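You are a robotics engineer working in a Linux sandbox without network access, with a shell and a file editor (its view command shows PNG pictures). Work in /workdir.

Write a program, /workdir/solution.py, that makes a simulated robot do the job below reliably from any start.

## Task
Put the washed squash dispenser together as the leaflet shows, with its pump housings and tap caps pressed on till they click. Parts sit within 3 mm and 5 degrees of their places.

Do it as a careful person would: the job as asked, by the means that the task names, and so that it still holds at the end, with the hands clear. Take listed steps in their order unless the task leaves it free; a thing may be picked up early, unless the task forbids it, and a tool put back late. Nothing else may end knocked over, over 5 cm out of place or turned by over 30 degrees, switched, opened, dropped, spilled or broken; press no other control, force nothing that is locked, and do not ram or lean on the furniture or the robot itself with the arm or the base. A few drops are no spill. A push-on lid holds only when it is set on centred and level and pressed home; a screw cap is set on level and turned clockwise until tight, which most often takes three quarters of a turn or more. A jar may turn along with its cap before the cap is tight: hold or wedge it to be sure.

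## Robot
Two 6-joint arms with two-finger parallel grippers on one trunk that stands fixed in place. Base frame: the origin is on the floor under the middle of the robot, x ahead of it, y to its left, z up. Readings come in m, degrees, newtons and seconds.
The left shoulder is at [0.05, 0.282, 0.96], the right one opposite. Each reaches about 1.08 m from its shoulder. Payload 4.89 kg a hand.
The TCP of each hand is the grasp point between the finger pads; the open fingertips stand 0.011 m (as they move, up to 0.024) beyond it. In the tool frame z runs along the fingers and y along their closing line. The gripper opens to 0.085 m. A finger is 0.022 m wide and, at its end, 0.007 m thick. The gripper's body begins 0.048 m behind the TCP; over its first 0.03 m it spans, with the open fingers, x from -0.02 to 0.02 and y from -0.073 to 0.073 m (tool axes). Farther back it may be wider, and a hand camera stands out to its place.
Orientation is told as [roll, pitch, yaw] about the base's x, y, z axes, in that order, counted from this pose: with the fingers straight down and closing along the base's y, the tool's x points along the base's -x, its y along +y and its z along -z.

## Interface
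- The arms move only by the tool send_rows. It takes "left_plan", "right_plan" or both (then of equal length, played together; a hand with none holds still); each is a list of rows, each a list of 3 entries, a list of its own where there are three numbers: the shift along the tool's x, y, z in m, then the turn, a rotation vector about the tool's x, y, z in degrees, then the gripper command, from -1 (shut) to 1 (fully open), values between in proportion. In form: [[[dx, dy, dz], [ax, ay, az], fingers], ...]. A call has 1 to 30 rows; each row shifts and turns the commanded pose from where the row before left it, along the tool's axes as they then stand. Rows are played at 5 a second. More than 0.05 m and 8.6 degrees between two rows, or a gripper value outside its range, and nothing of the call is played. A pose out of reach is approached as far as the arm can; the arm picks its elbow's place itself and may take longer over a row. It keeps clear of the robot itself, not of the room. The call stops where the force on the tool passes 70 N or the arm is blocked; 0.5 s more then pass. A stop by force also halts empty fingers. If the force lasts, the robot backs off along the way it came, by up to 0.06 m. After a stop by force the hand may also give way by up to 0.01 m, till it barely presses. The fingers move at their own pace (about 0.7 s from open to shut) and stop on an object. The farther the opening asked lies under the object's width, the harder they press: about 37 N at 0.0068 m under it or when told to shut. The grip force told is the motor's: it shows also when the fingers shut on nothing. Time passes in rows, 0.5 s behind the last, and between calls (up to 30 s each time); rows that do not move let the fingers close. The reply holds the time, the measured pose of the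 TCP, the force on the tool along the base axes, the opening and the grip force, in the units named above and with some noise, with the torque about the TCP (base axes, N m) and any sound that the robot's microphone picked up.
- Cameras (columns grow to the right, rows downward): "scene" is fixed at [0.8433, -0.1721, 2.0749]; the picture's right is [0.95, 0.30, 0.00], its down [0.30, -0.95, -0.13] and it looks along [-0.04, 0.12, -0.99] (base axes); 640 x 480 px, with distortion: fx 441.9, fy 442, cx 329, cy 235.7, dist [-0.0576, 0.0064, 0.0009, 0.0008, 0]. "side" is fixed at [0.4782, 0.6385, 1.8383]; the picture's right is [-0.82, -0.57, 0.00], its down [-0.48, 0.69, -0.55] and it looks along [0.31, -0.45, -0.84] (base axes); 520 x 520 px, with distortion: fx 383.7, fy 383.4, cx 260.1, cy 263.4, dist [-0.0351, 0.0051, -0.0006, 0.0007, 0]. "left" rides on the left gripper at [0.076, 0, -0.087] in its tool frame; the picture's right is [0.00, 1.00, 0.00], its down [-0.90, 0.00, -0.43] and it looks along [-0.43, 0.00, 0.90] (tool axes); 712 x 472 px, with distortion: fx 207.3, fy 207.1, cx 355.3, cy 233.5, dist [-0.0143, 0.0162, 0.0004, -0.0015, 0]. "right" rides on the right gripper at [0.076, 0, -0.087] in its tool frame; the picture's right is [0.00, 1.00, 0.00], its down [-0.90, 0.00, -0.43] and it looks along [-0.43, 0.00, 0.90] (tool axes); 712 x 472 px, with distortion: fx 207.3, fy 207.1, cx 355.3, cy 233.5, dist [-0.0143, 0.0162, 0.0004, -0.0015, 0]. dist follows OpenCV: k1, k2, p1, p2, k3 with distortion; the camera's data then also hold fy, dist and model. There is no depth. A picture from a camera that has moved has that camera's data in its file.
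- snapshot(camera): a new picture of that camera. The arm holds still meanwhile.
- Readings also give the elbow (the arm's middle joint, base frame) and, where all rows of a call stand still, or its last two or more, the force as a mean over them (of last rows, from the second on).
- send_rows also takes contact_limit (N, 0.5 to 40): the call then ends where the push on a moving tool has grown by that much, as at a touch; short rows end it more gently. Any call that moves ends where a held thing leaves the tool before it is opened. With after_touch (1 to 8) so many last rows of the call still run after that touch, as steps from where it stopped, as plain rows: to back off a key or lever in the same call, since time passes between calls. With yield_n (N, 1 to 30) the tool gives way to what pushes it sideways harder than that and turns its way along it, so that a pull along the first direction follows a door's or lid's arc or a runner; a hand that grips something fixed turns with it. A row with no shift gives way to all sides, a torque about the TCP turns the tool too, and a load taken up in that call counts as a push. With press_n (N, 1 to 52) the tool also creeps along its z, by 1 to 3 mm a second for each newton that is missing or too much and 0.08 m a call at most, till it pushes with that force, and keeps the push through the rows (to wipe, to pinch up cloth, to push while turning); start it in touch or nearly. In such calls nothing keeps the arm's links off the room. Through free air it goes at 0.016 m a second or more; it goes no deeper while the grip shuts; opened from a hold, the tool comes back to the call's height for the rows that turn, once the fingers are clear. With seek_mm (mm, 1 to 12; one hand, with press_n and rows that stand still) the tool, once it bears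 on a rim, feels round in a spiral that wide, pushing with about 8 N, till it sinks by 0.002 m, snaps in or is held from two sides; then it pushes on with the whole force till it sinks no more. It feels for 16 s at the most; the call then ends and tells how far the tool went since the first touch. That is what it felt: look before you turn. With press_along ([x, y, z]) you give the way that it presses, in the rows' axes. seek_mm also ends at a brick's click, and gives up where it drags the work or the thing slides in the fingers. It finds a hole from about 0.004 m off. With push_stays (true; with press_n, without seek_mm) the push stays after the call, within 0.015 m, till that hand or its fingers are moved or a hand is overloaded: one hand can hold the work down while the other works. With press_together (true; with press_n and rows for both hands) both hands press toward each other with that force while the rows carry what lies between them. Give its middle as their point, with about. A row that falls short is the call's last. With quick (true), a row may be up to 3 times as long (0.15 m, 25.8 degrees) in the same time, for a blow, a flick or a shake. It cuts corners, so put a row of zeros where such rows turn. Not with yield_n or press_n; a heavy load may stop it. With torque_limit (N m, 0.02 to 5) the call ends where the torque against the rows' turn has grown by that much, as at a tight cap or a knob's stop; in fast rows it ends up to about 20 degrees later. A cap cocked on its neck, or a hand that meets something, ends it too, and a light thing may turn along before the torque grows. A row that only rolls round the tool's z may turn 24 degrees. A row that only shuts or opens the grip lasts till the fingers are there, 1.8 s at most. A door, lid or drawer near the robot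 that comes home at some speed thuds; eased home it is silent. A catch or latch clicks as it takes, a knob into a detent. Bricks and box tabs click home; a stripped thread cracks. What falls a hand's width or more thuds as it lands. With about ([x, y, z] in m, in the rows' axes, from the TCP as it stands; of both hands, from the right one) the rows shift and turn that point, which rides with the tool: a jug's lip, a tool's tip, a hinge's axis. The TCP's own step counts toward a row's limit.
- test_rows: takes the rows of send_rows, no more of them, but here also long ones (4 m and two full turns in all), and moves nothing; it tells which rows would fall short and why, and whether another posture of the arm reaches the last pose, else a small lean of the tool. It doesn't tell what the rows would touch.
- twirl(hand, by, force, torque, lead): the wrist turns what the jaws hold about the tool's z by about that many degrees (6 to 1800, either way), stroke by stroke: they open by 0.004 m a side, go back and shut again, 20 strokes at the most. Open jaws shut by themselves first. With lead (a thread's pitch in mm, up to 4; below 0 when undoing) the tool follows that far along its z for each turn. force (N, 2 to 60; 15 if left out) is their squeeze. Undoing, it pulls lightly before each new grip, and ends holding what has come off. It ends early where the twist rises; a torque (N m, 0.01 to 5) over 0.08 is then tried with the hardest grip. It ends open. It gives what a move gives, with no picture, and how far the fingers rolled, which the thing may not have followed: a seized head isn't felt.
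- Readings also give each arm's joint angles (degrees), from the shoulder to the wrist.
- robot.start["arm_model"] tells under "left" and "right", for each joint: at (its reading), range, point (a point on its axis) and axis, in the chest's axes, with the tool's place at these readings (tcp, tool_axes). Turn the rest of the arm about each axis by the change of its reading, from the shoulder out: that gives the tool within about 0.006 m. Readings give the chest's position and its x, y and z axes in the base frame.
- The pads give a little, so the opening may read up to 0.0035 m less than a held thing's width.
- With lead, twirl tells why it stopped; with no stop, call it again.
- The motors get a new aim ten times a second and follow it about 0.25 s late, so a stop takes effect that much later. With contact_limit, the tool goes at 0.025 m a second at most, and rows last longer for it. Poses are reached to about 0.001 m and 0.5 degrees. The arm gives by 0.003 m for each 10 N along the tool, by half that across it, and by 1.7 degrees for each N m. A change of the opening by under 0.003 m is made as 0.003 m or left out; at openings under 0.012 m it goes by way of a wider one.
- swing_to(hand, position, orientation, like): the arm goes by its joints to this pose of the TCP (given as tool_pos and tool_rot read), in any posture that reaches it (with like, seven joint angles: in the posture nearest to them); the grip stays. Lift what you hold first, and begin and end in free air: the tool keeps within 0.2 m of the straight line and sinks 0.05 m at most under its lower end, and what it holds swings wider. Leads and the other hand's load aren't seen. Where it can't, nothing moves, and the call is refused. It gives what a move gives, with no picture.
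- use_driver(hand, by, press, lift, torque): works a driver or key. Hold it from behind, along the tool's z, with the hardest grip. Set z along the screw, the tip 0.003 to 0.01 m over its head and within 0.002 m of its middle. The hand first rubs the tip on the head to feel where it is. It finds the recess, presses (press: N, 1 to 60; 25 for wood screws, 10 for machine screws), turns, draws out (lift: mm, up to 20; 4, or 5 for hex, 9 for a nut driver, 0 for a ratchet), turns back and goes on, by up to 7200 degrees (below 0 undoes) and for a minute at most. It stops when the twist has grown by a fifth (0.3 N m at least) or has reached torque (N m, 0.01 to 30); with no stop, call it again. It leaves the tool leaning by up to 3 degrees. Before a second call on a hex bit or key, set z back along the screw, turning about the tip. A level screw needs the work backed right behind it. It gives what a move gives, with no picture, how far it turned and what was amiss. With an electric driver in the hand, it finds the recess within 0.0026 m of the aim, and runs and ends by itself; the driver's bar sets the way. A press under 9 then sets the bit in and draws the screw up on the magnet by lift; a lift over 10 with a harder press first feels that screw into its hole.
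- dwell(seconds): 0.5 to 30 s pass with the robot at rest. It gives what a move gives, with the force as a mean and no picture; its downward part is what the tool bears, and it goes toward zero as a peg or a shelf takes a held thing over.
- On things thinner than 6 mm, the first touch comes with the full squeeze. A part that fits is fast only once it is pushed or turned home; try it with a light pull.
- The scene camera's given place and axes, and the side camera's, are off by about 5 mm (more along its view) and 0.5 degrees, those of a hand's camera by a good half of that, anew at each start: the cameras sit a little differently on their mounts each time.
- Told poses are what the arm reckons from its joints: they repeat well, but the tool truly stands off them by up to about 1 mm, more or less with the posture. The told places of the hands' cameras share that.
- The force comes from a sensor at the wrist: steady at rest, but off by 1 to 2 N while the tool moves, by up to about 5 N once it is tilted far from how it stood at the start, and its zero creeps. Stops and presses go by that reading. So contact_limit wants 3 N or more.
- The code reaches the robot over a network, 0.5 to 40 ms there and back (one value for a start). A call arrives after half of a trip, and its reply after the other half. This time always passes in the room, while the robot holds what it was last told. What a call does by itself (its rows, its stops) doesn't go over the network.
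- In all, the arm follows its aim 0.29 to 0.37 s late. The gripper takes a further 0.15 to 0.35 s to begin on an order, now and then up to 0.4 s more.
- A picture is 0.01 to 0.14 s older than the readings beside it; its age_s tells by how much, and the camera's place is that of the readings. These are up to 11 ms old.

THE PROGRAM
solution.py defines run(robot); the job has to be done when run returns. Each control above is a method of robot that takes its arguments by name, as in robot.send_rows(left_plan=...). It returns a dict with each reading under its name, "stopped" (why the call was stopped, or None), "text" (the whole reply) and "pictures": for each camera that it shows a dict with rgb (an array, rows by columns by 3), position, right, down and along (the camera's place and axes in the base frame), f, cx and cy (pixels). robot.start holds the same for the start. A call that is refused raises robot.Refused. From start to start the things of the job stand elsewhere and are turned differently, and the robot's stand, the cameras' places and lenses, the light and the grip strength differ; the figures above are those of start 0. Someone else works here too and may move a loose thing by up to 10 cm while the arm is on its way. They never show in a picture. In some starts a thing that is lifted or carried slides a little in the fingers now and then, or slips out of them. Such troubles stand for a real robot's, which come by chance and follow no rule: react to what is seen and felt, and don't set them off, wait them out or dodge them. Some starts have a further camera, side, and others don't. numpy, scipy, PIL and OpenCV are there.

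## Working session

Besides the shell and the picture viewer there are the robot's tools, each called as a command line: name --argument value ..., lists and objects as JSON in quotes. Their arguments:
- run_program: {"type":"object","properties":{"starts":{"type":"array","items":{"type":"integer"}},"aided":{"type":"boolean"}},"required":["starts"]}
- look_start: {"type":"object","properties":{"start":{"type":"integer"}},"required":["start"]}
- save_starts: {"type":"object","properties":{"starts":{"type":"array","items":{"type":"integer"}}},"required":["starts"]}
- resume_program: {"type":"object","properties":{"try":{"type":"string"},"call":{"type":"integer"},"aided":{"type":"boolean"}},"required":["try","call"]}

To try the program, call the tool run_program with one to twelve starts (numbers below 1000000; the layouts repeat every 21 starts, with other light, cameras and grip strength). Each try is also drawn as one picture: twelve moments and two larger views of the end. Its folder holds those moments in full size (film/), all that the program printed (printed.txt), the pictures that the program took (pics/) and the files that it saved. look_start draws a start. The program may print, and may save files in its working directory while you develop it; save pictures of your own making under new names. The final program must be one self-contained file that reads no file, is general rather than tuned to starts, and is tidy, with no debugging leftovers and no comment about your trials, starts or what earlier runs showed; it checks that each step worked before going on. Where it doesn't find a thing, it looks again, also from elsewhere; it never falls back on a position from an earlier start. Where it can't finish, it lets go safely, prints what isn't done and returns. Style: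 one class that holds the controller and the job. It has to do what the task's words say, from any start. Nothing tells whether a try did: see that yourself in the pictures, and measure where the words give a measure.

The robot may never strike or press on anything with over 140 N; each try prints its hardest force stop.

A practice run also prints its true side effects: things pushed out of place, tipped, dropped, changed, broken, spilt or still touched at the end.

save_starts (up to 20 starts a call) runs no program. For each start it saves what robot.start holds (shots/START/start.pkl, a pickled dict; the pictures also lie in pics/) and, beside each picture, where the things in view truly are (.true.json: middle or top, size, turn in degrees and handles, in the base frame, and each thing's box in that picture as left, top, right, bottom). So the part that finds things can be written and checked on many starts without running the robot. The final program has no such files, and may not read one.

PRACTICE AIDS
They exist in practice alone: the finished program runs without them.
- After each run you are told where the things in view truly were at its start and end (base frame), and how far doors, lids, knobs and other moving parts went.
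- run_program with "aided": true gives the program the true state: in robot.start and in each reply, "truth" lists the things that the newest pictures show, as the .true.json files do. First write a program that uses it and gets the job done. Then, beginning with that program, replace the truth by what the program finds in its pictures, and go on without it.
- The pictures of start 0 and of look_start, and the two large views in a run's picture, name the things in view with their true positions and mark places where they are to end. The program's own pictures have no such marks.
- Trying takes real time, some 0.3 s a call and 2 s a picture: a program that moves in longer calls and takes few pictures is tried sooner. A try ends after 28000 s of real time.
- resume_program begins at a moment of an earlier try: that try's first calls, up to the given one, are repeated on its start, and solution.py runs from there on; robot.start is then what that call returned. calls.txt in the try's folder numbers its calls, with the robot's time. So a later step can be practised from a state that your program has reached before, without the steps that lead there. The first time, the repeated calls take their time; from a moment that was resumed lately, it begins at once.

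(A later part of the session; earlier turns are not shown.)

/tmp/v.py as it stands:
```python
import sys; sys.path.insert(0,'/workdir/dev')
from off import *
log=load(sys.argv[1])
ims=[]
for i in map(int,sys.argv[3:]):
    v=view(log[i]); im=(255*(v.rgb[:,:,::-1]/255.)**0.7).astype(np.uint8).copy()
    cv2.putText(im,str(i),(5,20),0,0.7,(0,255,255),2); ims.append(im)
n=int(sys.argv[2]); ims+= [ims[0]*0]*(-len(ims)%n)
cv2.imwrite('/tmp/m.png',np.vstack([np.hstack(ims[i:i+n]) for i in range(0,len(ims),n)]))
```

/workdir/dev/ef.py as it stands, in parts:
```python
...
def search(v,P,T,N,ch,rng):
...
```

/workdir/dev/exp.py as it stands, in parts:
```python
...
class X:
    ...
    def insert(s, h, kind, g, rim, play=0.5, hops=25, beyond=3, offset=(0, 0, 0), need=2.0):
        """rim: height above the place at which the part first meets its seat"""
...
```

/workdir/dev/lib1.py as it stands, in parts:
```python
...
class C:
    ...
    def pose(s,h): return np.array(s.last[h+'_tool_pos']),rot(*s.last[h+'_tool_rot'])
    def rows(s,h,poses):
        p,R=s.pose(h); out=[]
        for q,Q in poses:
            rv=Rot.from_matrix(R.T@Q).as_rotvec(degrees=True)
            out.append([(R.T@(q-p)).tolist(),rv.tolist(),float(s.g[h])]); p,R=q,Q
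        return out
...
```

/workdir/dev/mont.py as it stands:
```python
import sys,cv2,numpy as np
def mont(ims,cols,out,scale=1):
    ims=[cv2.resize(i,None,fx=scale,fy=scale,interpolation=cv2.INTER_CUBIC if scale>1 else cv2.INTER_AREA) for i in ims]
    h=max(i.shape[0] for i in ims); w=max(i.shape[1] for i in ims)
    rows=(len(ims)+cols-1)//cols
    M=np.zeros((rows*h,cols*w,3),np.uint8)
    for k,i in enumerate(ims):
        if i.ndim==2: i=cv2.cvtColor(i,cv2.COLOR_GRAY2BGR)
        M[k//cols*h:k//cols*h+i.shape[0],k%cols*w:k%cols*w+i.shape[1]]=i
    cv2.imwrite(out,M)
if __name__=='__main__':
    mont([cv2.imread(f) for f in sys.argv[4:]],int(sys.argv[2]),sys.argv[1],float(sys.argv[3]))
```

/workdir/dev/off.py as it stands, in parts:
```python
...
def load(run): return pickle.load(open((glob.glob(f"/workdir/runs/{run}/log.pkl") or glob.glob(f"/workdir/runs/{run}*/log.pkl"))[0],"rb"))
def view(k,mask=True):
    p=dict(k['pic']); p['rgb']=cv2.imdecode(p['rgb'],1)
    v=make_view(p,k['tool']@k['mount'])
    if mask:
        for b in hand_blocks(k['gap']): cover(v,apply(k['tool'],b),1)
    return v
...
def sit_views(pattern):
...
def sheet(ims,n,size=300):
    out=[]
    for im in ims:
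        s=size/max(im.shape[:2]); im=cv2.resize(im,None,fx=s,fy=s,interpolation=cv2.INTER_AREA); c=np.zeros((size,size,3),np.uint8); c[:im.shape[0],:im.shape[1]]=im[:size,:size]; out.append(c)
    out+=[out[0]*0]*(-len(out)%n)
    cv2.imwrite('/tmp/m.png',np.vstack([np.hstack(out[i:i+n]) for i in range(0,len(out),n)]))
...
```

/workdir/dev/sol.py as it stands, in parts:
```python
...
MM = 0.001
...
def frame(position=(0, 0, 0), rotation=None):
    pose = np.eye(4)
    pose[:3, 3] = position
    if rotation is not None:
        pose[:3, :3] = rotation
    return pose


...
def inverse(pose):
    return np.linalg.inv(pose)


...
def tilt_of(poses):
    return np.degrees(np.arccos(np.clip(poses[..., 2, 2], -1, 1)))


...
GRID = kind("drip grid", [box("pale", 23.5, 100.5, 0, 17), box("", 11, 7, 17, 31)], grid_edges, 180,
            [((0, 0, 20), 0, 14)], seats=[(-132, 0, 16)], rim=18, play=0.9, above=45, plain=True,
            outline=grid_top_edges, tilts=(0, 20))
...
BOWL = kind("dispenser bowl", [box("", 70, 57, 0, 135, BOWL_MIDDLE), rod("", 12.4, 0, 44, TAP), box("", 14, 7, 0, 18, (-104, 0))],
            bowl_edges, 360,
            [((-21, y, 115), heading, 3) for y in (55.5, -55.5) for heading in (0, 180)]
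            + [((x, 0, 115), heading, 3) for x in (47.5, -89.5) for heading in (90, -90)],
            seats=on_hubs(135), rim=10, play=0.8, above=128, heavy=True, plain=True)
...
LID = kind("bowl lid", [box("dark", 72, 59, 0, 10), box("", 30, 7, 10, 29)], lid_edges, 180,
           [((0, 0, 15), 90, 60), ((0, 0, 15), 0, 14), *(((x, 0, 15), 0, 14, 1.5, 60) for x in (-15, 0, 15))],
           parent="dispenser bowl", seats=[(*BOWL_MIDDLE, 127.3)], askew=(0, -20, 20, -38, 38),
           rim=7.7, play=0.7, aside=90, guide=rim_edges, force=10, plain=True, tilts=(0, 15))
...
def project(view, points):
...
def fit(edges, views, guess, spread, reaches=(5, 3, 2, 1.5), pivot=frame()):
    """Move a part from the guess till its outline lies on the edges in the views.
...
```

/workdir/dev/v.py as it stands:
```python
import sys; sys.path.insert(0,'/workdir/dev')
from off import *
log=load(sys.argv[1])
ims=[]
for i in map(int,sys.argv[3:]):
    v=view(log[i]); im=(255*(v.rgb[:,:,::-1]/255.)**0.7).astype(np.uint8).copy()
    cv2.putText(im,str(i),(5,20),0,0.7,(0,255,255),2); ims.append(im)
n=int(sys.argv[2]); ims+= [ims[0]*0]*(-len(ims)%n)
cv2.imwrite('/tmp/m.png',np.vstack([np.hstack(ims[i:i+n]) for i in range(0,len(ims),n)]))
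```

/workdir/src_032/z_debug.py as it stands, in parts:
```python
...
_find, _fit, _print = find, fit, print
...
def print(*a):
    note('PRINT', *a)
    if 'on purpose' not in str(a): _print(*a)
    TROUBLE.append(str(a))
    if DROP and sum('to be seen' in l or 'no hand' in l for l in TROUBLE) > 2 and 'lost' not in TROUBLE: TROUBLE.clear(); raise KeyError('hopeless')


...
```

View /tmp/m.png

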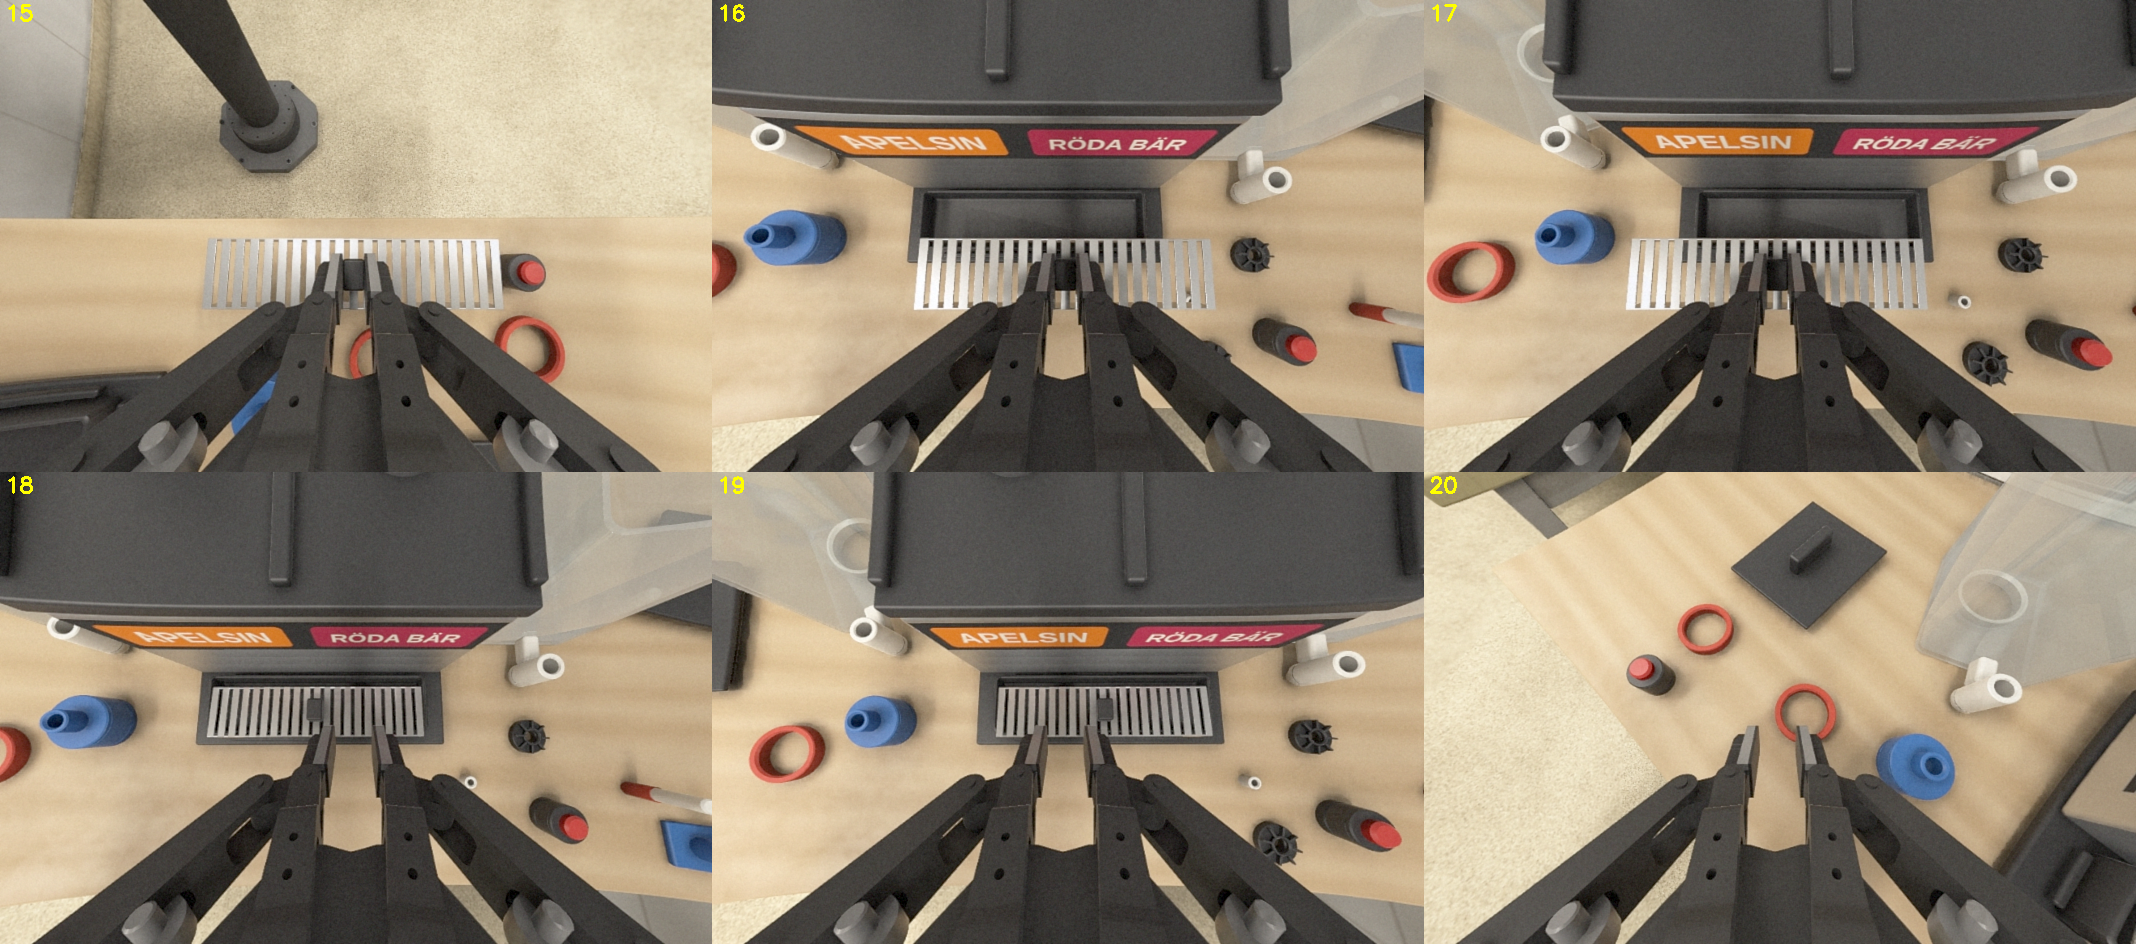

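```bash
cd /workdir; cat dev/crop.py; cat > /tmp/t2.py <<'E'
import sys; sys.path.insert(0,'/workdir/dev')
from off import *
ims=[]
def crop(run,i,p,r):
    log=load(run); v=view(log[i]); c=project(v,np.array(p)); s=r*v.focal[0]/np.linalg.norm(v.pose[:3,3]-p)
    x,y=c.astype(int); s=int(s)
    im=v.rgb[max(0,y-s):y+s,max(0,x-s):x+s,::-1]; im=cv2.resize(im,None,fx=4,fy=4,interpolation=cv2.INTER_CUBIC); return (255*(im/255.)**0.6).astype(np.uint8)
import glob
for run,i in [('032_start65',18),('032_start63',18)]:
    ims.append(crop(run,i,[0.765+0.05*(run[-1]=='3'),0.1*(run[-1]=='5'),0.771],0.12))
log=load('032_start65')
best=[]
for i in range(14):
    v=view(log[i]); p=np.array([0.637,0.401,0.755]); d=v.pose[:3,3]-p; c=project(v,p)
    if 50<c[0]<660 and 30<c[1]<440: best.append((d[2]/np.linalg.norm(d),i))
print(sorted(best))
for _,i in sorted(best)[:4]: ims.append(crop('032_start65',i,[0.637,0.401,0.755],0.14))
sheet(ims,3,620)
E
python3 /tmp/t2.py
```

```text
"""crop.py RUN:LOOK:x,y,z ... : the three nearest of the eight views from that look on, cut out round a place in the base's frame (mm)"""
import sys; sys.path.insert(0,'/workdir/dev')
from off import *
ims=[]
for a in sys.argv[1:]:
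    run,i,p,*r=a.split(':'); log=load(run); i=int(i); R=float(r[0]) if r else 110
    P=apply(log[i]['base'],np.array([float(x) for x in p.split(',')])*MM); c=[]
    for j in range(i,min(i+8,len(log))):
        v=view(log[j]); px=project(v,P[None])
        if sample(v.free,px,cv2.INTER_NEAREST)[0]: c.append((np.linalg.norm(v.pose[:3,3]-P),j,v,px[0]))
    c=sorted(c,key=lambda x:x[0])[:4]
    for d,j,v,px in c:
        h=int(R*MM*207/d*1.1); im=cv2.getRectSubPix(v.rgb[:,:,::-1].copy(),(2*h,2*h),tuple(map(float,px)))
        im=(255*(cv2.resize(im,(280,280),interpolation=cv2.INTER_CUBIC)/255.)**0.7).astype(np.uint8)
        cv2.putText(im,f'{run[9:]} {j}',(3,16),0,0.55,(0,255,255),2); ims.append(im)
    ims+=[ims[0]*0]*(4-len(c))
sheet(ims,4,280)
[(np.float64(0.6449020228135448), 3), (np.float64(0.7897768232197404), 6), (np.float64(0.8268359867890471), 5), (np.float64(0.9298324445602768), 7), (np.float64(0.9544933179078811), 4)]
```

View /tmp/m.png

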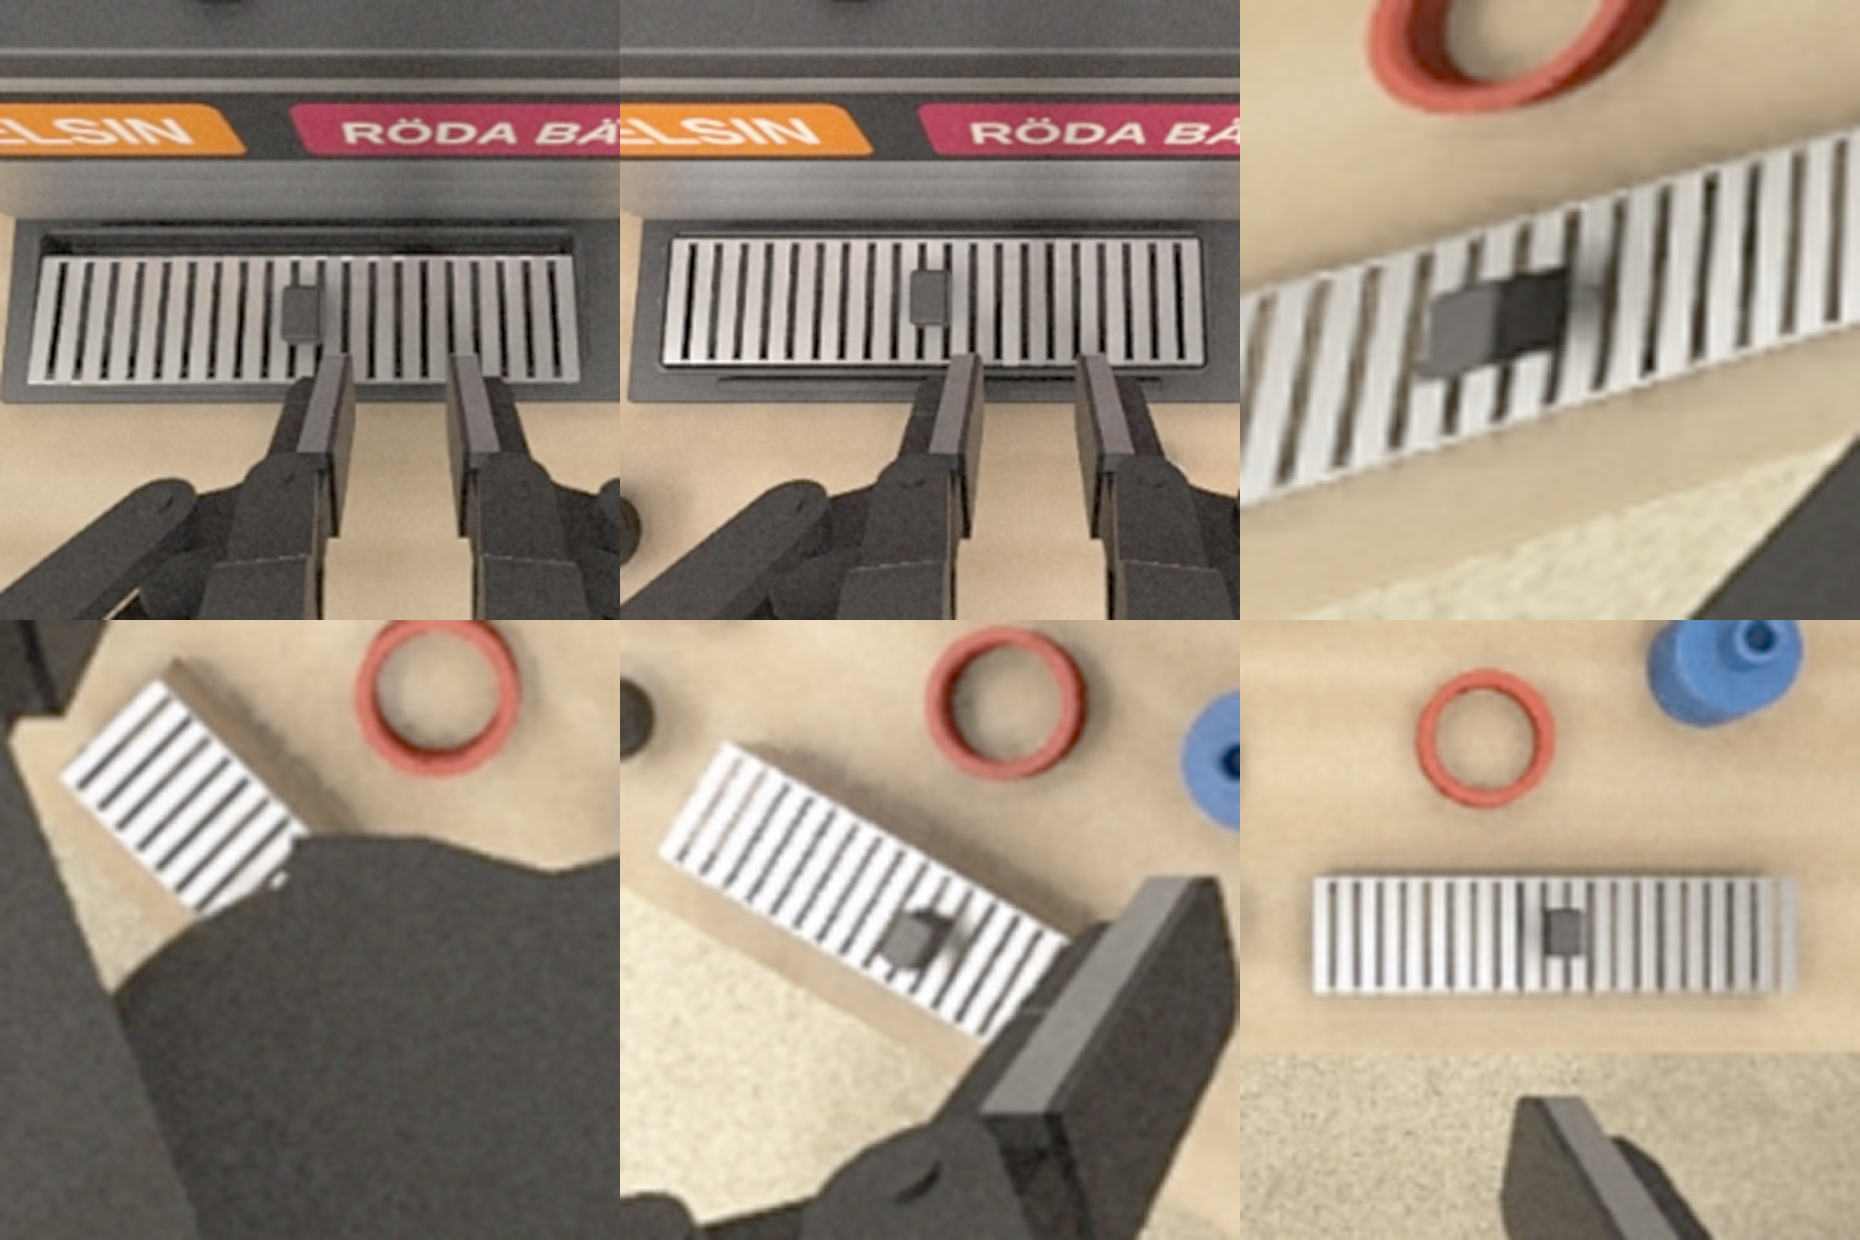

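```bash
cd /workdir; awk '/^== .*spray tube/{p=1} /^== .*tap piston/{p=0} p' runs/032_start66/notes.txt | grep -v '   find' | grep -v 'fit fitted' | cut -c1-210 | sed -n '18,100p'
```

```text
== #488 t=968 spray tube right cost 2.2 lean 40 w12 from [ 629.8 -407.8  795.7] roll -134 to [891.   65.8 976.1] roll -149  0.1s
   route 38 rows 0.6s
   grip 12.1 50.0N
   look 115 truth-est [-0. -0.  0.] tilt 0 yaw 0
   look 116 truth-est [ 0. -1.  0.] tilt 0 yaw 0
   look 117 truth-est [-1. -1. -0.] tilt 0 yaw 0
   fit line_up 0.96/164 d [-1.2 0.4 0.7] [-0. 0. -0.]
   lower #503 touch [ 0.3 -0.   0. ] F [ 0.  -0.5  0.6]
   look 118 
   look 119  |1.00 [ 0.6 -0. -1.6] [-0. -0.2 0. ] |1.00 [ 0.7 0. -1.2] [-0. -0.4 0. ] |0.29 [ 0.6 0. 13.1] [-0. -0.2 0. ]
   placed spray tube True truth-est [ 0. -0.  0.] tilt 0 yaw 0
== #510 t=1006 dispenser bowl left cost 1.6 lean 40 w3 from [867.4 236.6 879.6] roll -92 to [ 810.9   73.6 1014.5] roll -96  0.0s
   look 120 
   fit look_before 0.90/190 d [-0.1 -0.6 0. ] [-0. 0. 0.]
== #513 t=1017 dispenser bowl left cost 1.1 lean 40 w3 from [867.3 236.  879.6] roll -92 to [ 810.9   73.6 1014.5] roll -96  0.0s
   route 15 rows 1.3s
   grip 2.7 45.8N
   look 121 truth-est [-1.  1.  0.] tilt 1 yaw 0
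   TEXT #519 ['stopped in row 5 (left hand): the held thing left the tool; the commanded pose is now the measured one']
   SLIP [-72.4 235.4 276.1] [179.9 -40. -89.8] look 122 take install
PRINT trying again: the dispenser bowl slipped out of the fingers
   examine dispenser bowl [-40.9 227.5 -1. ] [0. 0. 9.1] look 130
   look 130 
   look 131 
   look 132 
   examined 0.72 [-41. 227.7 -0.8] [0. 0. 9.1] tilt 0 truth-est [-24.3  -3.8   1.3] tilt 0
== #546 t=1085 dispenser bowl left cost 1.3 lean 40 w3 from [769.1 222.4 879.9] roll -92 to [ 810.5   72.  1014.3] roll -96  0.0s
   look 133 
   fit look_before 0.90/188 d [-0.3 -0.8 -0.1] [-0. 0. -0.1]
== #548 t=1097 dispenser bowl left cost 1.1 lean 40 w3 from [768.9 221.6 879.7] roll -92 to [ 810.5   72.  1014.3] roll -96  0.0s
   route 15 rows 1.2s
   grip 2.7 45.2N
   look 134 truth-est [-1.  1. -1.] tilt 0 yaw -0
   look 135 truth-est [-0.  1.  1.] tilt 0 yaw -0
   look 136 truth-est [-2.  2.  0.] tilt 1 yaw -0
   fit line_up 0.71/365 d [-0. -1.2 0.5] [ 0. -0. -0.1]
   lower #564 touch [ 0.2  0.5 -0.1] F [0.1 0.9 1.5]
   look 137 
   look 138  |0.67 [-0.7 1.1 -0.1] [-0. 0.2 0.3] |0.67 [-0.7 1.2 -0. ] [-0. 0.2 0.3] |0.38 [2. 0.1 9.4] [-0.1 -3. -0.2]
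   placed dispenser bowl True truth-est [-0.  2.  1.] tilt 0 yaw 0
== #571 t=1136 dispenser bowl right cost 5.9 lean 32 w3 from [ 898.9 -241.8  880.5] roll 73 to [ 676.6 -273.8  881.5] roll 22 SETDOWN 2.9s
   look 139 
   fit look_before 0.93/169 d [1.1 0.5 0.6] [-0. 0. 0.1]
== #574 t=1148 dispenser bowl right cost 5.4 lean 32 w3 from [ 898.3 -240.9  881.1] roll 73 to [ 676.6 -273.8  881.5] roll 22 SETDOWN 2.7s
   route 18 rows 0.6s
   grip 2.7 45.9N
   look 140 truth-est [ 1. -1. -0.] tilt 0 yaw 0
   lower #582 touch  F [-0.2  0.1  0.6]
   examine dispenser bowl [-220. -210. 0.] [ 0. 0. 150.] look 141
   look 141 
   look 142 
   look 143 
   examined 0.78 [-218.7 -209.4 -0.9] [ -0. -0. 150.2] tilt 0 truth-est [ 21.7 -12.7   1.4] tilt 0
== #592 t=1186 dispenser bowl right cost 2.0 lean 32 w3 from [ 762.5 -248.9  880.6] roll -45 to [ 810.4  -72.1 1015.5] roll 98  0.0s
   look 144 
   fit look_before 0.84/199 d [-0. 0.5 0.4] [-0. 0. -0.2]
== #594 t=1197 dispenser bowl right cost 1.7 lean 32 w3 from [ 762.2 -249.5  881. ] roll -45 to [ 810.4  -72.1 1015.5] roll 98  0.1s
   route 34 rows 1.5s
   grip 2.7 45.0N
   look 145 truth-est [ 2. -0. -1.] tilt 1 yaw 0
   TEXT #601 ['heard: pop']
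   look 146 truth-est [ -1.  -8. -10.] tilt 6 yaw 0
   TILTED 146 ['spray tube [906. -36. 957.] tilt 29 yaw -70.0']
   look 147 truth-est [-1. -2. -1.] tilt 1 yaw 0
   fit line_up 0.43/230 d [-0.3 2.9 -0.2] [-0. 0. 0.3]
   look 148 truth-est [-0. -0. -1.] tilt 1 yaw -0
   TILTED 148 ['spray tube [906. -35. 956.] tilt 31 yaw -70.0']
   look 149 truth-est [-1. -1. -0.] tilt 0 yaw 1
   fit line_up 0.45/229 d [-0.3 -0.4 -0. ] [-0. 0. -0.1]
PRINT trying again: the dispenser bowl doesn't go in
   route 16 rows 1.4s
   lower #622 touch  F [0.4 0.2 0.6]
   TILTED 150 ['spray tube [907. -35. 956.] tilt 31 yaw -70.0']
   examine dispenser bowl [ 57.6 -210.9 -1. ] [ 0. 0. -0.2] look 158
   look 158 
   look 159 
   look 160 
   examined 0.76 [ 57.4 -210.1 -0.6] [ 0. 0. -0.2] tilt 0 truth-est [-24.3  -0.4   1.1] tilt 0
== #650 t=1312 dispenser bowl right cost 1.3 lean 40 w3 from [ 869.8 -219.2  880.2] roll 82 to [ 811.6  -72.7 1014.6] roll 95  0.0s
   look 161 
   fit look_before 0.97/197 d [-0.3 0.4 0.1] [-0. 0. 0.1]
== #652 t=1323 dispenser bowl right cost 1.1 lean 40 w3 from [ 869.5 -219.   880.3] roll 82 to [ 811.6  -72.7 1014.6] roll 95  0.0s
   route 17 rows 0.8s
```

```bash
cd /workdir; awk '/^== .*tap piston/{p=1} p' runs/032_start70/notes.txt | grep -v '   find' | cut -c1-210 | head -40; grep -h -B3 -A3 'not between' runs/032_start{64,70,72,73}/notes.txt | cut -c1-170 | grep -v '^   look'
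```

```text
== #514 t=902 tap piston right cost 1.7 lean 40 w12 from [ 589.7 -332.6  801.8] roll -146 to [762.7 -59.6 948.8] roll -142  0.2s
   look 104 
   fit look_before 0.93/41 d [ 1. -0.5 -0. ] [-0. -0. 0.]
== #517 t=913 tap piston right cost 1.1 lean 40 w12 from [ 590.7 -333.   801.7] roll -145 to [762.7 -59.6 948.8] roll -142  0.2s
   route 20 rows 0.4s
   grip 12.1 47.0N
   look 105 truth-est [-1. -0. -0.] tilt 1 yaw 0
   fit fitted 0.40/4 d [ 0.2 -0. 0. ] [-0. 0. -0.]
   TEXT #523 ['heard: thud', 'stopped in row 18 (right hand): the held thing left the tool; the commanded pose is now the measured one']
   SLIP [-148.2 -115.2 247.9] [179.8 -39.9 -19.6] look 106 take install
PRINT trying again: the tap piston slipped out of the fingers
   TEXT #525 ['heard: thud, thud']
   TILTED 106 ['tap piston [260. -44.   7.] tilt 92 yaw 99.0']
   examine tap piston [-140.9 -118.4 186.5] [ 0. 0.1 -19.9] look 114
   look 114 
   look 115 
   look 116 
   examined 0.16 [-150. -118. 19.7] [ 12.6 67.2 104.4] tilt 68 truth-est [   6.8 -390.4   -6.2] tilt 0
   strays tap piston 1 24s 0.10 [-110.3  -58.1   37. ] t89 | 0.09 [-119.5  -18.4   47.1] t87 | 0.06 [-195.6  -68.8   11.7] t77
   examine tap piston [-102.7 -36.9 36.6] [ -1.1 88.9 -110.8] look 117
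   look 117 
   look 118 
   look 119 
   examined 0.23 [-105.8 -34.5 162.3] [176.4 45.6 90.6] tilt 134 truth-est [ -39.3 -437.2 -124.5] tilt 0
   examine tap piston [-120.9 4. 45.8] [ 29.3 86.3 -57.1] look 120
   look 120 
   look 121 
   look 122 
   examined 0.14 [-136.4 -1.4 67.2] [-174.2 32.7 178.4] tilt 147 truth-est [ -19.  -483.7  -26.4] tilt 0
   examine tap piston [-217.4 -66.2 6.8] [ 7.3 77.3 0.6] look 123
   look 123 
   look 124 
   look 125 
   look 126 
   look 127 
   look 128 
   examined 0.19 [-115.9 -52.2 26.5] [174.8 89.8 89.1] tilt 90 truth-est [ -29.3 -413.    -4.4] tilt 0
   examine tap piston [-140.3 -118.6 186.5] [ 0. 0.1 -19.8] look 137
   look 137 
   look 138 
   fit look_before 0.63/52 d [ 1.7 -0.3 -0.5] [ 0. 0. -1.2]
== #23 t=76 drip pan left cost 1.8 lean 32 w3 from [ 661.8 -142.6  776.2] roll 147 to [ 760.8 -103.9  789.3] roll 152  0.0s
   route 5 rows 0.1s
PRINT trying again: the drip pan is not between the fingers
   find dispenser bowl 0.70@924,237,5 0.40@1000,-244,-177
   find bowl lid 0.89@909,-521,101 0.86@984,434,125
   find drip pan 0.74@630,-62,180
--
   fit look_before 1.00/85 d [-1.4 0.5 -0.4] [-0. 0. -0.]
== #50 t=119 drip grid left cost 2.6 lean 32 w14 from [643.4 325.6 786.6] roll 0 to [760.8  -0.1 801.6] roll 158  0.0s
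   route 40 rows 1.2s
PRINT trying again: the drip grid is not between the fingers
   find dispenser bowl 0.65@983,242,-3 0.59@943,-250,2
   find bowl lid 0.90@892,-425,105 0.76@966,441,35
   find drip grid 0.49@652,399,3
--
   fit look_before 1.00/40 d [ 0. -0.3 0. ] [-0. -0. -0.]
== #195 t=344 pump bush left cost 2.7 lean 40 w12 from [610.1 -92.8 769.2] roll 144 to [891.8 -64.2 935.3] roll 149  0.2s
   route 15 rows 0.3s
PRINT trying again: the pump bush is not between the fingers
   find dispenser bowl 0.69@909,-215,6 0.58@938,226,-7
   find bowl lid 0.95@934,387,1 0.86@942,-433,162
   find pump housing 0.61@744,-385,-0 0.56@736,294,-0
--
   fit look_before 1.00/91 d [ 0.5 0.2 -0.2] [ 0. -0. -0.1]
== #23 t=75 drip pan left cost 1.2 lean 40 w3 from [ 656.7 -121.6  775. ] roll 147 to [ 758.5 -104.4  788.6] roll 153  0.0s
   route 5 rows 0.1s
PRINT trying again: the drip pan is not between the fingers
   find dispenser bowl 0.72@929,-258,-3 0.68@988,253,-6
   find bowl lid 0.96@976,-459,156 0.89@939,437,97
   find drip pan 0.70@626,23,1
```

```bash
cd /workdir; awk '/^== #594/{p=1} /^== #650/{p=0} p' runs/032_start66/notes.txt | grep -v '   find' | cut -c1-150 | head -28; python3 - <<'E'
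import glob,re,numpy as np,collections
n=collections.Counter()
for f in sorted(glob.glob('/workdir/runs/0[23]*/notes.txt')):
    for l in open(f):
        m=re.search(r'placed (.*) (True|False) truth-est \[(.*)\] tilt (\d+) yaw (\S+)',l)
        if m:
            d=np.array([float(x) for x in m[3].split()]); n[m[1]]+=1
            if m[2]=='True' and (2.5<np.abs(d).max()<100 or int(m[4])>3): print(f.split('/')[-2],l.strip())
print(n)
E
```

```text
== #594 t=1197 dispenser bowl right cost 1.7 lean 32 w3 from [ 762.2 -249.5  881. ] roll -45 to [ 810.4  -72.1 1015.5] roll 98  0.1s
   route 34 rows 1.5s
   grip 2.7 45.0N
   look 145 truth-est [ 2. -0. -1.] tilt 1 yaw 0
   fit fitted 0.71/148 d [-1.6 -0.5 -1. ] [ 0.1 0.8 -0.2]
   TEXT #601 ['heard: pop']
   look 146 truth-est [ -1.  -8. -10.] tilt 6 yaw 0
   TILTED 146 ['spray tube [906. -36. 957.] tilt 29 yaw -70.0']
   fit fitted 0.22/45 d [-0.6 -2.4 -0.6] [0.3 0.3 0.1]
   fit fitted 0.26/55 d [-1.4 -2.4 -1.5] [-0.2 0.7 0.4]
   fit fitted 0.21/44 d [ 0.3 -1.2 0.2] [ 0.4 -0.2 0.1]
   fit fitted 0.78/138 d [-1.5 -3.1 -2.1] [-1. 0.8 0.1]
   fit fitted 0.27/54 d [-0. -2.5 -0. ] [-0.3 -0. 0.2]
   fit fitted 0.23/48 d [ 0.3 -0.8 0.2] [ 0.3 -0.2 0.1]
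   fit fitted 0.87/155 d [-1.2 -3.3 -1.3] [-1. 0.6 0. ]
   fit fitted 0.19/39 d [-0.1 -2.4 -0.1] [-0.7 0.1 0.2]
   fit fitted 0.22/47 d [ 0.7 -1.1 0.6] [-0.1 -0.4 0. ]
   fit fitted 0.85/152 d [-0.6 -3.5 0. ] [-1.3 0.3 0.2]
   fit fitted 0.22/46 d [-0.1 -2.3 -0.1] [-1. 0. 0.2]
   fit fitted 0.23/49 d [1. 1.1 0.7] [ 0.7 -0.5 0. ]
   fit fitted 0.73/131 d [-0.1 -3.7 1.5] [-1.5 0. 0.2]
   fit fitted 0.19/40 d [ 0.1 -1.8 0.1] [-1. -0. 0.2]
   fit fitted 0.26/56 d [1. 1.4 0.8] [ 0.5 -0.5 -0. ]
   fit fitted 0.65/118 d [ 0.7 -3.6 0.9] [-2. -0.4 0.1]
   look 147 truth-est [-1. -2. -1.] tilt 1 yaw 0
   fit fitted 0.88/154 d [ 0.1 -0.1 -0.2] [-0.1 -0.1 0. ]
   fit line_up 0.43/230 d [-0.3 2.9 -0.2] [-0. 0. 0.3]
   look 148 truth-est [-0. -0. -1.] tilt 1 yaw -0
026_start2 placed dispenser bowl True truth-est [-1.  3.  1.] tilt 0 yaw -0
027_start22 placed pump bush True truth-est [-1.  1. -0.] tilt 180 yaw 0
027_start22 placed pump bush True truth-est [-1.  1. -0.] tilt 180 yaw 0
027_start22 placed impeller True truth-est [ 0. -0.  0.] tilt 180 yaw 0
027_start25 placed bowl seal True truth-est [ 0. -1. -0.] tilt 180 yaw 0
027_start25 placed impeller True truth-est [-1. -1.  0.] tilt 180 yaw 0
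027_start26 placed spray tube True truth-est [-0.  0. -0.] tilt 180 yaw 0
027_start35 placed pump bush True truth-est [ 0.  0. -0.] tilt 180 yaw 0
027_start35 placed impeller True truth-est [-1.  1.  0.] tilt 180 yaw 0
027_start35 placed pump housing True truth-est [89. 90. -1.] tilt 0 yaw 0
027_start35 placed tap piston True truth-est [  19.   16. -116.] tilt 92 yaw 0
027_start35 placed bowl lid True truth-est [1. 3. 2.] tilt 2 yaw -1
027_start36 placed pump bush True truth-est [-0.  1.  2.] tilt 4 yaw 0
030_start42 placed bowl seal True truth-est [-1. -0. -1.] tilt 180 yaw 0
030_start42 placed spray tube True truth-est [ 0. -2.  1.] tilt 180 yaw 0
030_start55 placed bowl seal True truth-est [-1. -0.  1.] tilt 180 yaw 0
030_start58 placed tap cap True truth-est [ 464. 1185. -921.] tilt 138 yaw 0
032_start65 placed drip grid True truth-est [-8. -1.  0.] tilt 4 yaw 0
032_start73 placed drip grid True truth-est [-7.  0.  1.] tilt 4 yaw 0
Counter({'bowl seal': 112, 'pump bush': 98, 'impeller': 88, 'spray tube': 77, 'dispenser bowl': 75, 'tap piston': 72, 'bowl lid': 62, 'drip pan': 58, 'drip grid': 54, 'pump housing': 27, 'tap cap': 26})
```

```bash
cd /workdir; python3 dev/v.py 032_start66 2 145 146 147 148; python3 - <<'E'
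import cv2; im=cv2.imread('/tmp/m.png'); print(im.shape)
E
```

```text
(944, 1424, 3)
```

View /tmp/m.png

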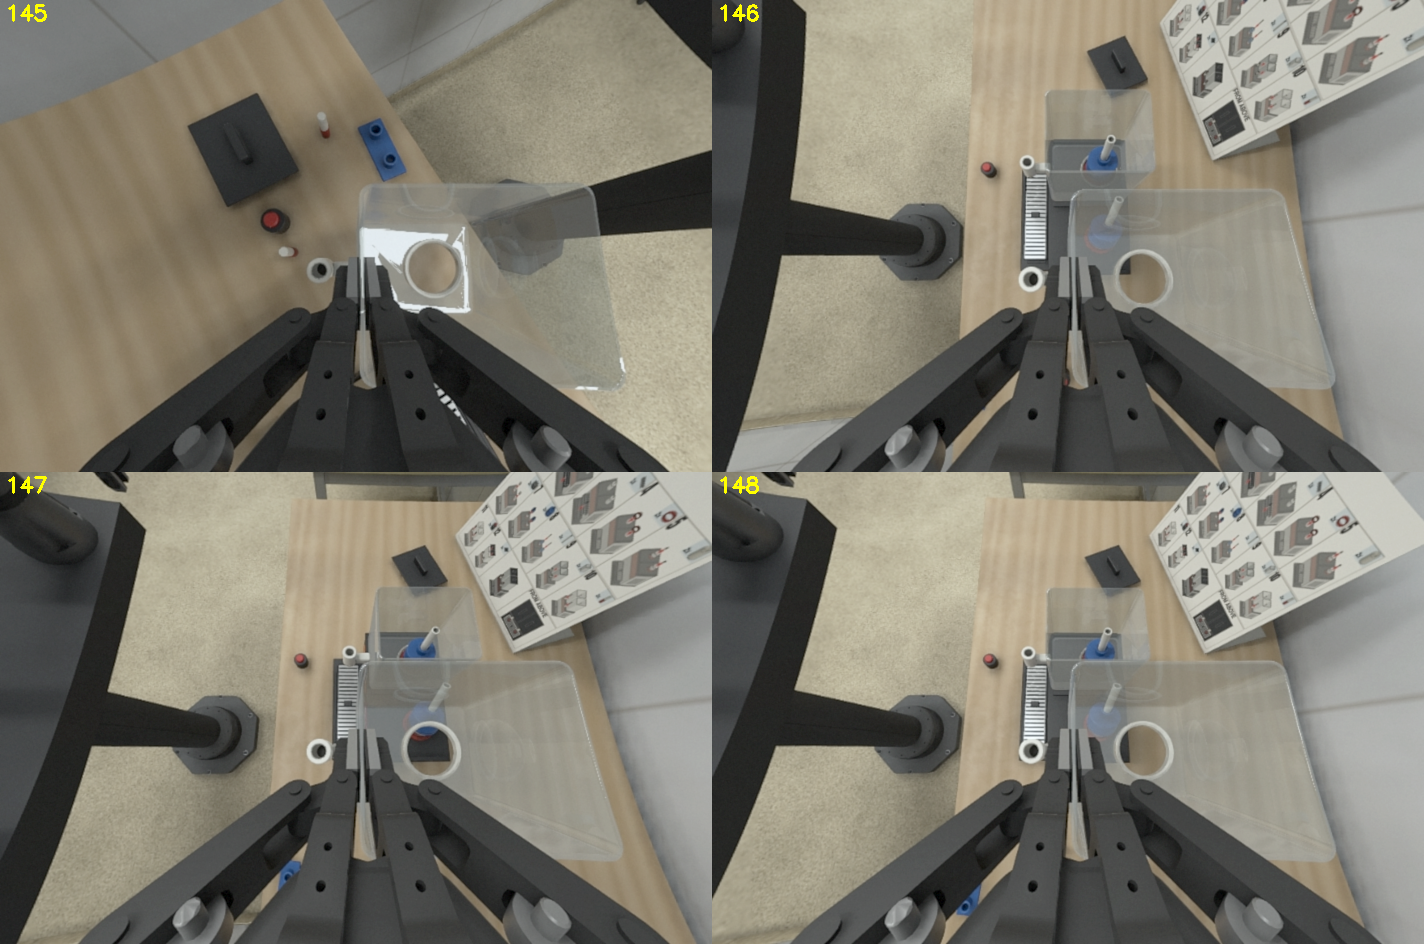

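```bash
cd /workdir; grep -n -B22 'placed bowl lid True truth-est \[1. 3. 2.\]' runs/027_start35/notes.txt | grep -v 'fit fitted' | cut -c1-200 | tail -14; cat > /tmp/t3.py <<'E'
import sys; sys.path.insert(0,'/workdir/dev')
from off import *
sol.note=lambda *a:0
for pat in ('026*','032*'):
  for run,i,sort,pose,views,t in sit_views(pat):
    if sort not in (GRID,) or t is None: continue
    spread=[2,2,3,1.5,1.5,1]
    fits=[sol._fit(sort.seated_edges,views,pose@frame(np.array(s)*MM),spread) for s in ((0,0,0),(0,0,7),(0,0,14),(6.5,0,2),(-6.5,0,2))]
    d=[(inverse(pose)@f.pose)[:3,3]/MM for f in fits]
    print(run,(inverse(pose)@frame(t['centre']))[:2,3]/MM,t['tilt'],' | '.join(f"{f.score:.2f} {x}" for f,x in zip(fits,d)))
E
OMP_NUM_THREADS=1 python3 /tmp/t3.py
```

```text
1002-   press feel_in False 1 steps [ 0.6 -0.2  8.1] F [0.4 0.3 5.1]
1003-   lower #1716 touch [ 0.5 -1.3 12.7] F [-1.  -0.3 -3.6]
1004-   press feel_in False 3 steps [-0.5 -0.4 12. ] F [0.  0.2 4.2]
1005-   lower #1723 touch [0.8 1.1 8.7] F [0.6 0.3 1.8]
1006-   press feel_in False 1 steps [0.7 1.1 8.5] F [0.9 0.4 3.5]
1007-   lower #1728 touch [-0.5  0.4  9. ] F [ 0.1 -0.2  1.3]
1008-   press feel_in False 1 steps [-0.6  0.4  8.8] F [0.2 0.  4.1]
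1009-   lower #1733 touch [ 0.6 -0.7  9.6] F [ 0.3 -0.5  1.5]
1010-   press feel_in False 1 steps [ 0.6 -0.9  9.3] F [0.4 0.2 3.2]
1011-   lower #1737 touch [1.2 1.7 3.6] F [0.  0.4 0.9]
1012-   press press_home False 4 steps [1.2 1.6 2.1] F [ 0.8  1.1 10.1]
1013-   look 324 
1014-   look 325  |0.95 [-0.9 1.5 2.3] [-1.6 0. -0.4] |0.95 [-0.9 1.5 2.4] [-1.6 0.1 -0.4] |0.49 [-0.7 1.2 4.3] [-3. 0.4 -0.3]
1015:   placed bowl lid True truth-est [1. 3. 2.] tilt 2 yaw -1Traceback (most recent call last):
  File "/tmp/t3.py", line 8, in <module>
    fits=[sol._fit(sort.seated_edges,views,pose@frame(np.array(s)*MM),spread) for s in ((0,0,0),(0,0,7),(0,0,14),(6.5,0,2),(-6.5,0,2))]
          ^^^^^^^^
AttributeError: module 'sol' has no attribute '_fit'. Did you mean: 'fit'?
```

```bash
cd /workdir; cat > /tmp/t3.py <<'E'
import sys; sys.path.insert(0,'/workdir/dev')
from off import *
out=[]
for pat in ('026*','027*','030*','032*'):
  for run,i,sort,pose,views,t in sit_views(pat):
    if sort not in (GRID,LID,BOWL) or t is None: continue
    spread=[2,2,3,1.5,1.5,1]
    G=((0,0,0),(0,0,7),(0,0,14))+((6.5,0,2),(-6.5,0,2))*(sort is GRID)
    fits=[fit(sort.seated_edges,views,pose@frame(np.array(s)*MM),spread) for s in G]
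    out.append((run,i,sort.name,(inverse(pose)@frame(t['centre']))[:2,3]/MM,t['tilt'],t['centre'][2],[(f.score,(inverse(pose)@f.pose)[:3,3]/MM,tilt_of(f.pose)) for f in fits]))
pickle.dump(out,open('/tmp/sit.pkl','wb'))
for name in ('drip grid','bowl lid','dispenser bowl'):
    print(name); rows=[]
    for run,i,n,tr,tilt,z,fits in out:
        if n!=name: continue
        s,d,tl=max(fits,key=lambda f:f[0]-0.12*(f[1][2]>4.5))
        rows.append((s,np.hypot(*d[:2]),d[2],tl))
        if s<0.6 or np.hypot(*d[:2])>1.8 or abs(d[2])>1.5 or tl>1 or tilt>1: print('  ',run,i,f'{s:.2f}',d,f'{tl:.1f} truth',tr,tilt,z)
    print('   n',len(rows),np.percentile(rows,[5,50,95],axis=0).round(2).tolist())
E
OMP_NUM_THREADS=1 python3 /tmp/t3.py
```

```text
drip grid
   026_start10 27 1.00 [0.3 0.2 0.3] 1.3 truth [-0.3  1.1] 0 0.771
   026_start13 18 0.99 [0.2 0.5 0.6] 1.7 truth [-1.1  0.2] 0 0.771
   026_start14 18 0.97 [ 0.7  0.3 -0. ] 1.5 truth [-1.2  0.1] 0 0.771
   026_start15 18 0.99 [-0.6  0.2  0.9] 1.8 truth [-2.   0.5] 0 0.771
   026_start18 18 1.00 [-0.7 -0.7  0.4] 1.1 truth [-0.4 -0.2] 0 0.771
   026_start2 41 0.97 [ 0.3  0.5 -0.3] 1.2 truth [-0.9  1.2] 0 0.771
   027_start22 28 1.00 [ 0.9 -0.  -0.2] 1.7 truth [-0.8 -0. ] 0 0.771
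   027_start25 18 1.00 [0.2 0.3 0.4] 1.5 truth [-0.7  0.3] 0 0.771
   027_start36 28 0.98 [-0.1 -0.8  0.8] 1.9 truth [-0.1  0.2] 0 0.771
   027_start40 44 0.76 [ 2.9 -4.3  2. ] 1.3 truth [-1.3 -4.5] 5 0.781
   027_start40 46 0.75 [ 3.1 -4.1  1.7] 1.4 truth [-1.3 -4.5] 5 0.781
   030_start42 18 1.00 [0.1 0.2 0.3] 1.1 truth [-1.  -0.3] 0 0.771
   030_start55 18 0.99 [-0.4  0.5  0.5] 1.8 truth [-1.4  0.6] 0 0.771
   030_start57 50 1.00 [ 1.5  0.6 -0.1] 1.4 truth [-1.2 -0.5] 0 0.771
   030_start58 30 0.99 [0.7 0.4 1. ] 1.0 truth [ 0.2 -0.4] 0 0.771
   032_start63 18 1.00 [0.1 0.3 0.4] 1.2 truth [-0.6  1.2] 0 0.771
   032_start64 30 1.00 [-0.2  0.6  0.5] 1.3 truth [-0.3  0.3] 0 0.771
   032_start65 18 0.95 [-6.9  0.3  2.4] 0.4 truth [-7.9 -0.7] 4 0.773
   032_start67 18 1.00 [-0.3 -0.2  1.1] 1.7 truth [-0.6 -0.6] 0 0.771
   032_start68 20 1.00 [0.  0.6 0.6] 1.4 truth [0. 0.] 0 0.771
   032_start69 18 1.00 [0.2 0.8 0.6] 1.6 truth [-0.1 -0.1] 0 0.771
   032_start71 18 1.00 [0.7 0.2 0.5] 1.2 truth [-0.4 -1.6] 0 0.771
   032_start72 18 1.00 [0.  0.3 0.6] 1.7 truth [-1.4 -0.3] 0 0.771
   032_start73 30 0.94 [-6.3  0.4  2.5] 0.2 truth [-6.8  0.3] 4 0.773
   032_start74 18 1.00 [0.1 0.3 0.7] 1.5 truth [-0.1  0. ] 0 0.771
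   n 40 [[0.8, 0.21, -0.25, 0.22], [1.0, 0.58, 0.56, 1.16], [1.0, 5.26, 2.02, 1.83]]
bowl lid
   026_start14 128 0.98 [ 0.2 -0.8  1.7] 0.3 truth [ 0.7 -1. ] 0 1.018
   027_start21 267 1.00 [-0.1 -0.2  1.7] 0.1 truth [1.3 0.2] 0 1.018
   027_start31 419 0.71 [-2.7  0.7 -3.7] 0.0 truth [-0.3 -0.3] 0 1.025
   027_start35 324 0.95 [-0.9  1.5  2.3] 1.6 truth [-1.6  2.5] 2 1.02
   032_start65 156 1.00 [ 0.5 -0.2  1.9] 0.2 truth [ 1.2 -1.2] 0 1.018
   n 51 [[0.95, 0.16, -0.61, 0.06], [0.97, 0.55, 0.4, 0.25], [1.0, 1.12, 1.68, 0.5]]
dispenser bowl
   026_start14 92 0.71 [-1.5 -1.  -0.5] 0.6 truth [-46.   -0.2] 0 0.942
   026_start14 98 0.56 [-0.1  1.  -0. ] 0.3 truth [-45.6  -0.2] 0 0.942
   026_start15 84 0.69 [-2.  -0.1  0.2] 0.5 truth [-46.6   1.4] 0 0.942
   027_start22 202 0.53 [-0.9 -0.9 -0.4] 0.1 truth [-46.2  -0. ] 0 0.942
   027_start35 142 0.55 [-0.6  0.6 -0.3] 0.5 truth [-45.6  -0.2] 0 0.942
   027_start35 148 0.66 [-1.2  1.1  9.2] 4.4 truth [-45.4   5.2] 4 0.954
   027_start35 150 0.64 [-1.   0.9  9.3] 4.4 truth [-45.4   5.2] 4 0.954
   032_start64 107 0.55 [-0.8  0.6  0.5] 0.4 truth [-45.2   0.9] 0 0.942
   032_start68 86 0.70 [-1.2  0.4 -1.9] 0.5 truth [-46.1   1.5] 0 0.942
   032_start69 90 0.66 [-2.  -0.9 -1.6] 0.6 truth [-46.3  -0.3] 0 0.942
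   032_start70 102 0.68 [-1.1  0.3 -1.9] 0.6 truth [-45.2   0.4] 0 0.942
   032_start71 114 0.69 [-1.1  0.5 -2.1] 0.6 truth [-45.    0.4] 0 0.942
   032_start74 91 0.71 [-1.8 -0.4 -0. ] 0.4 truth [-46.8  -1.9] 0 0.942
   n 63 [[0.57, 0.55, -1.62, 0.25], [0.69, 1.1, -0.49, 0.48], [0.72, 1.81, 0.62, 0.69]]
```

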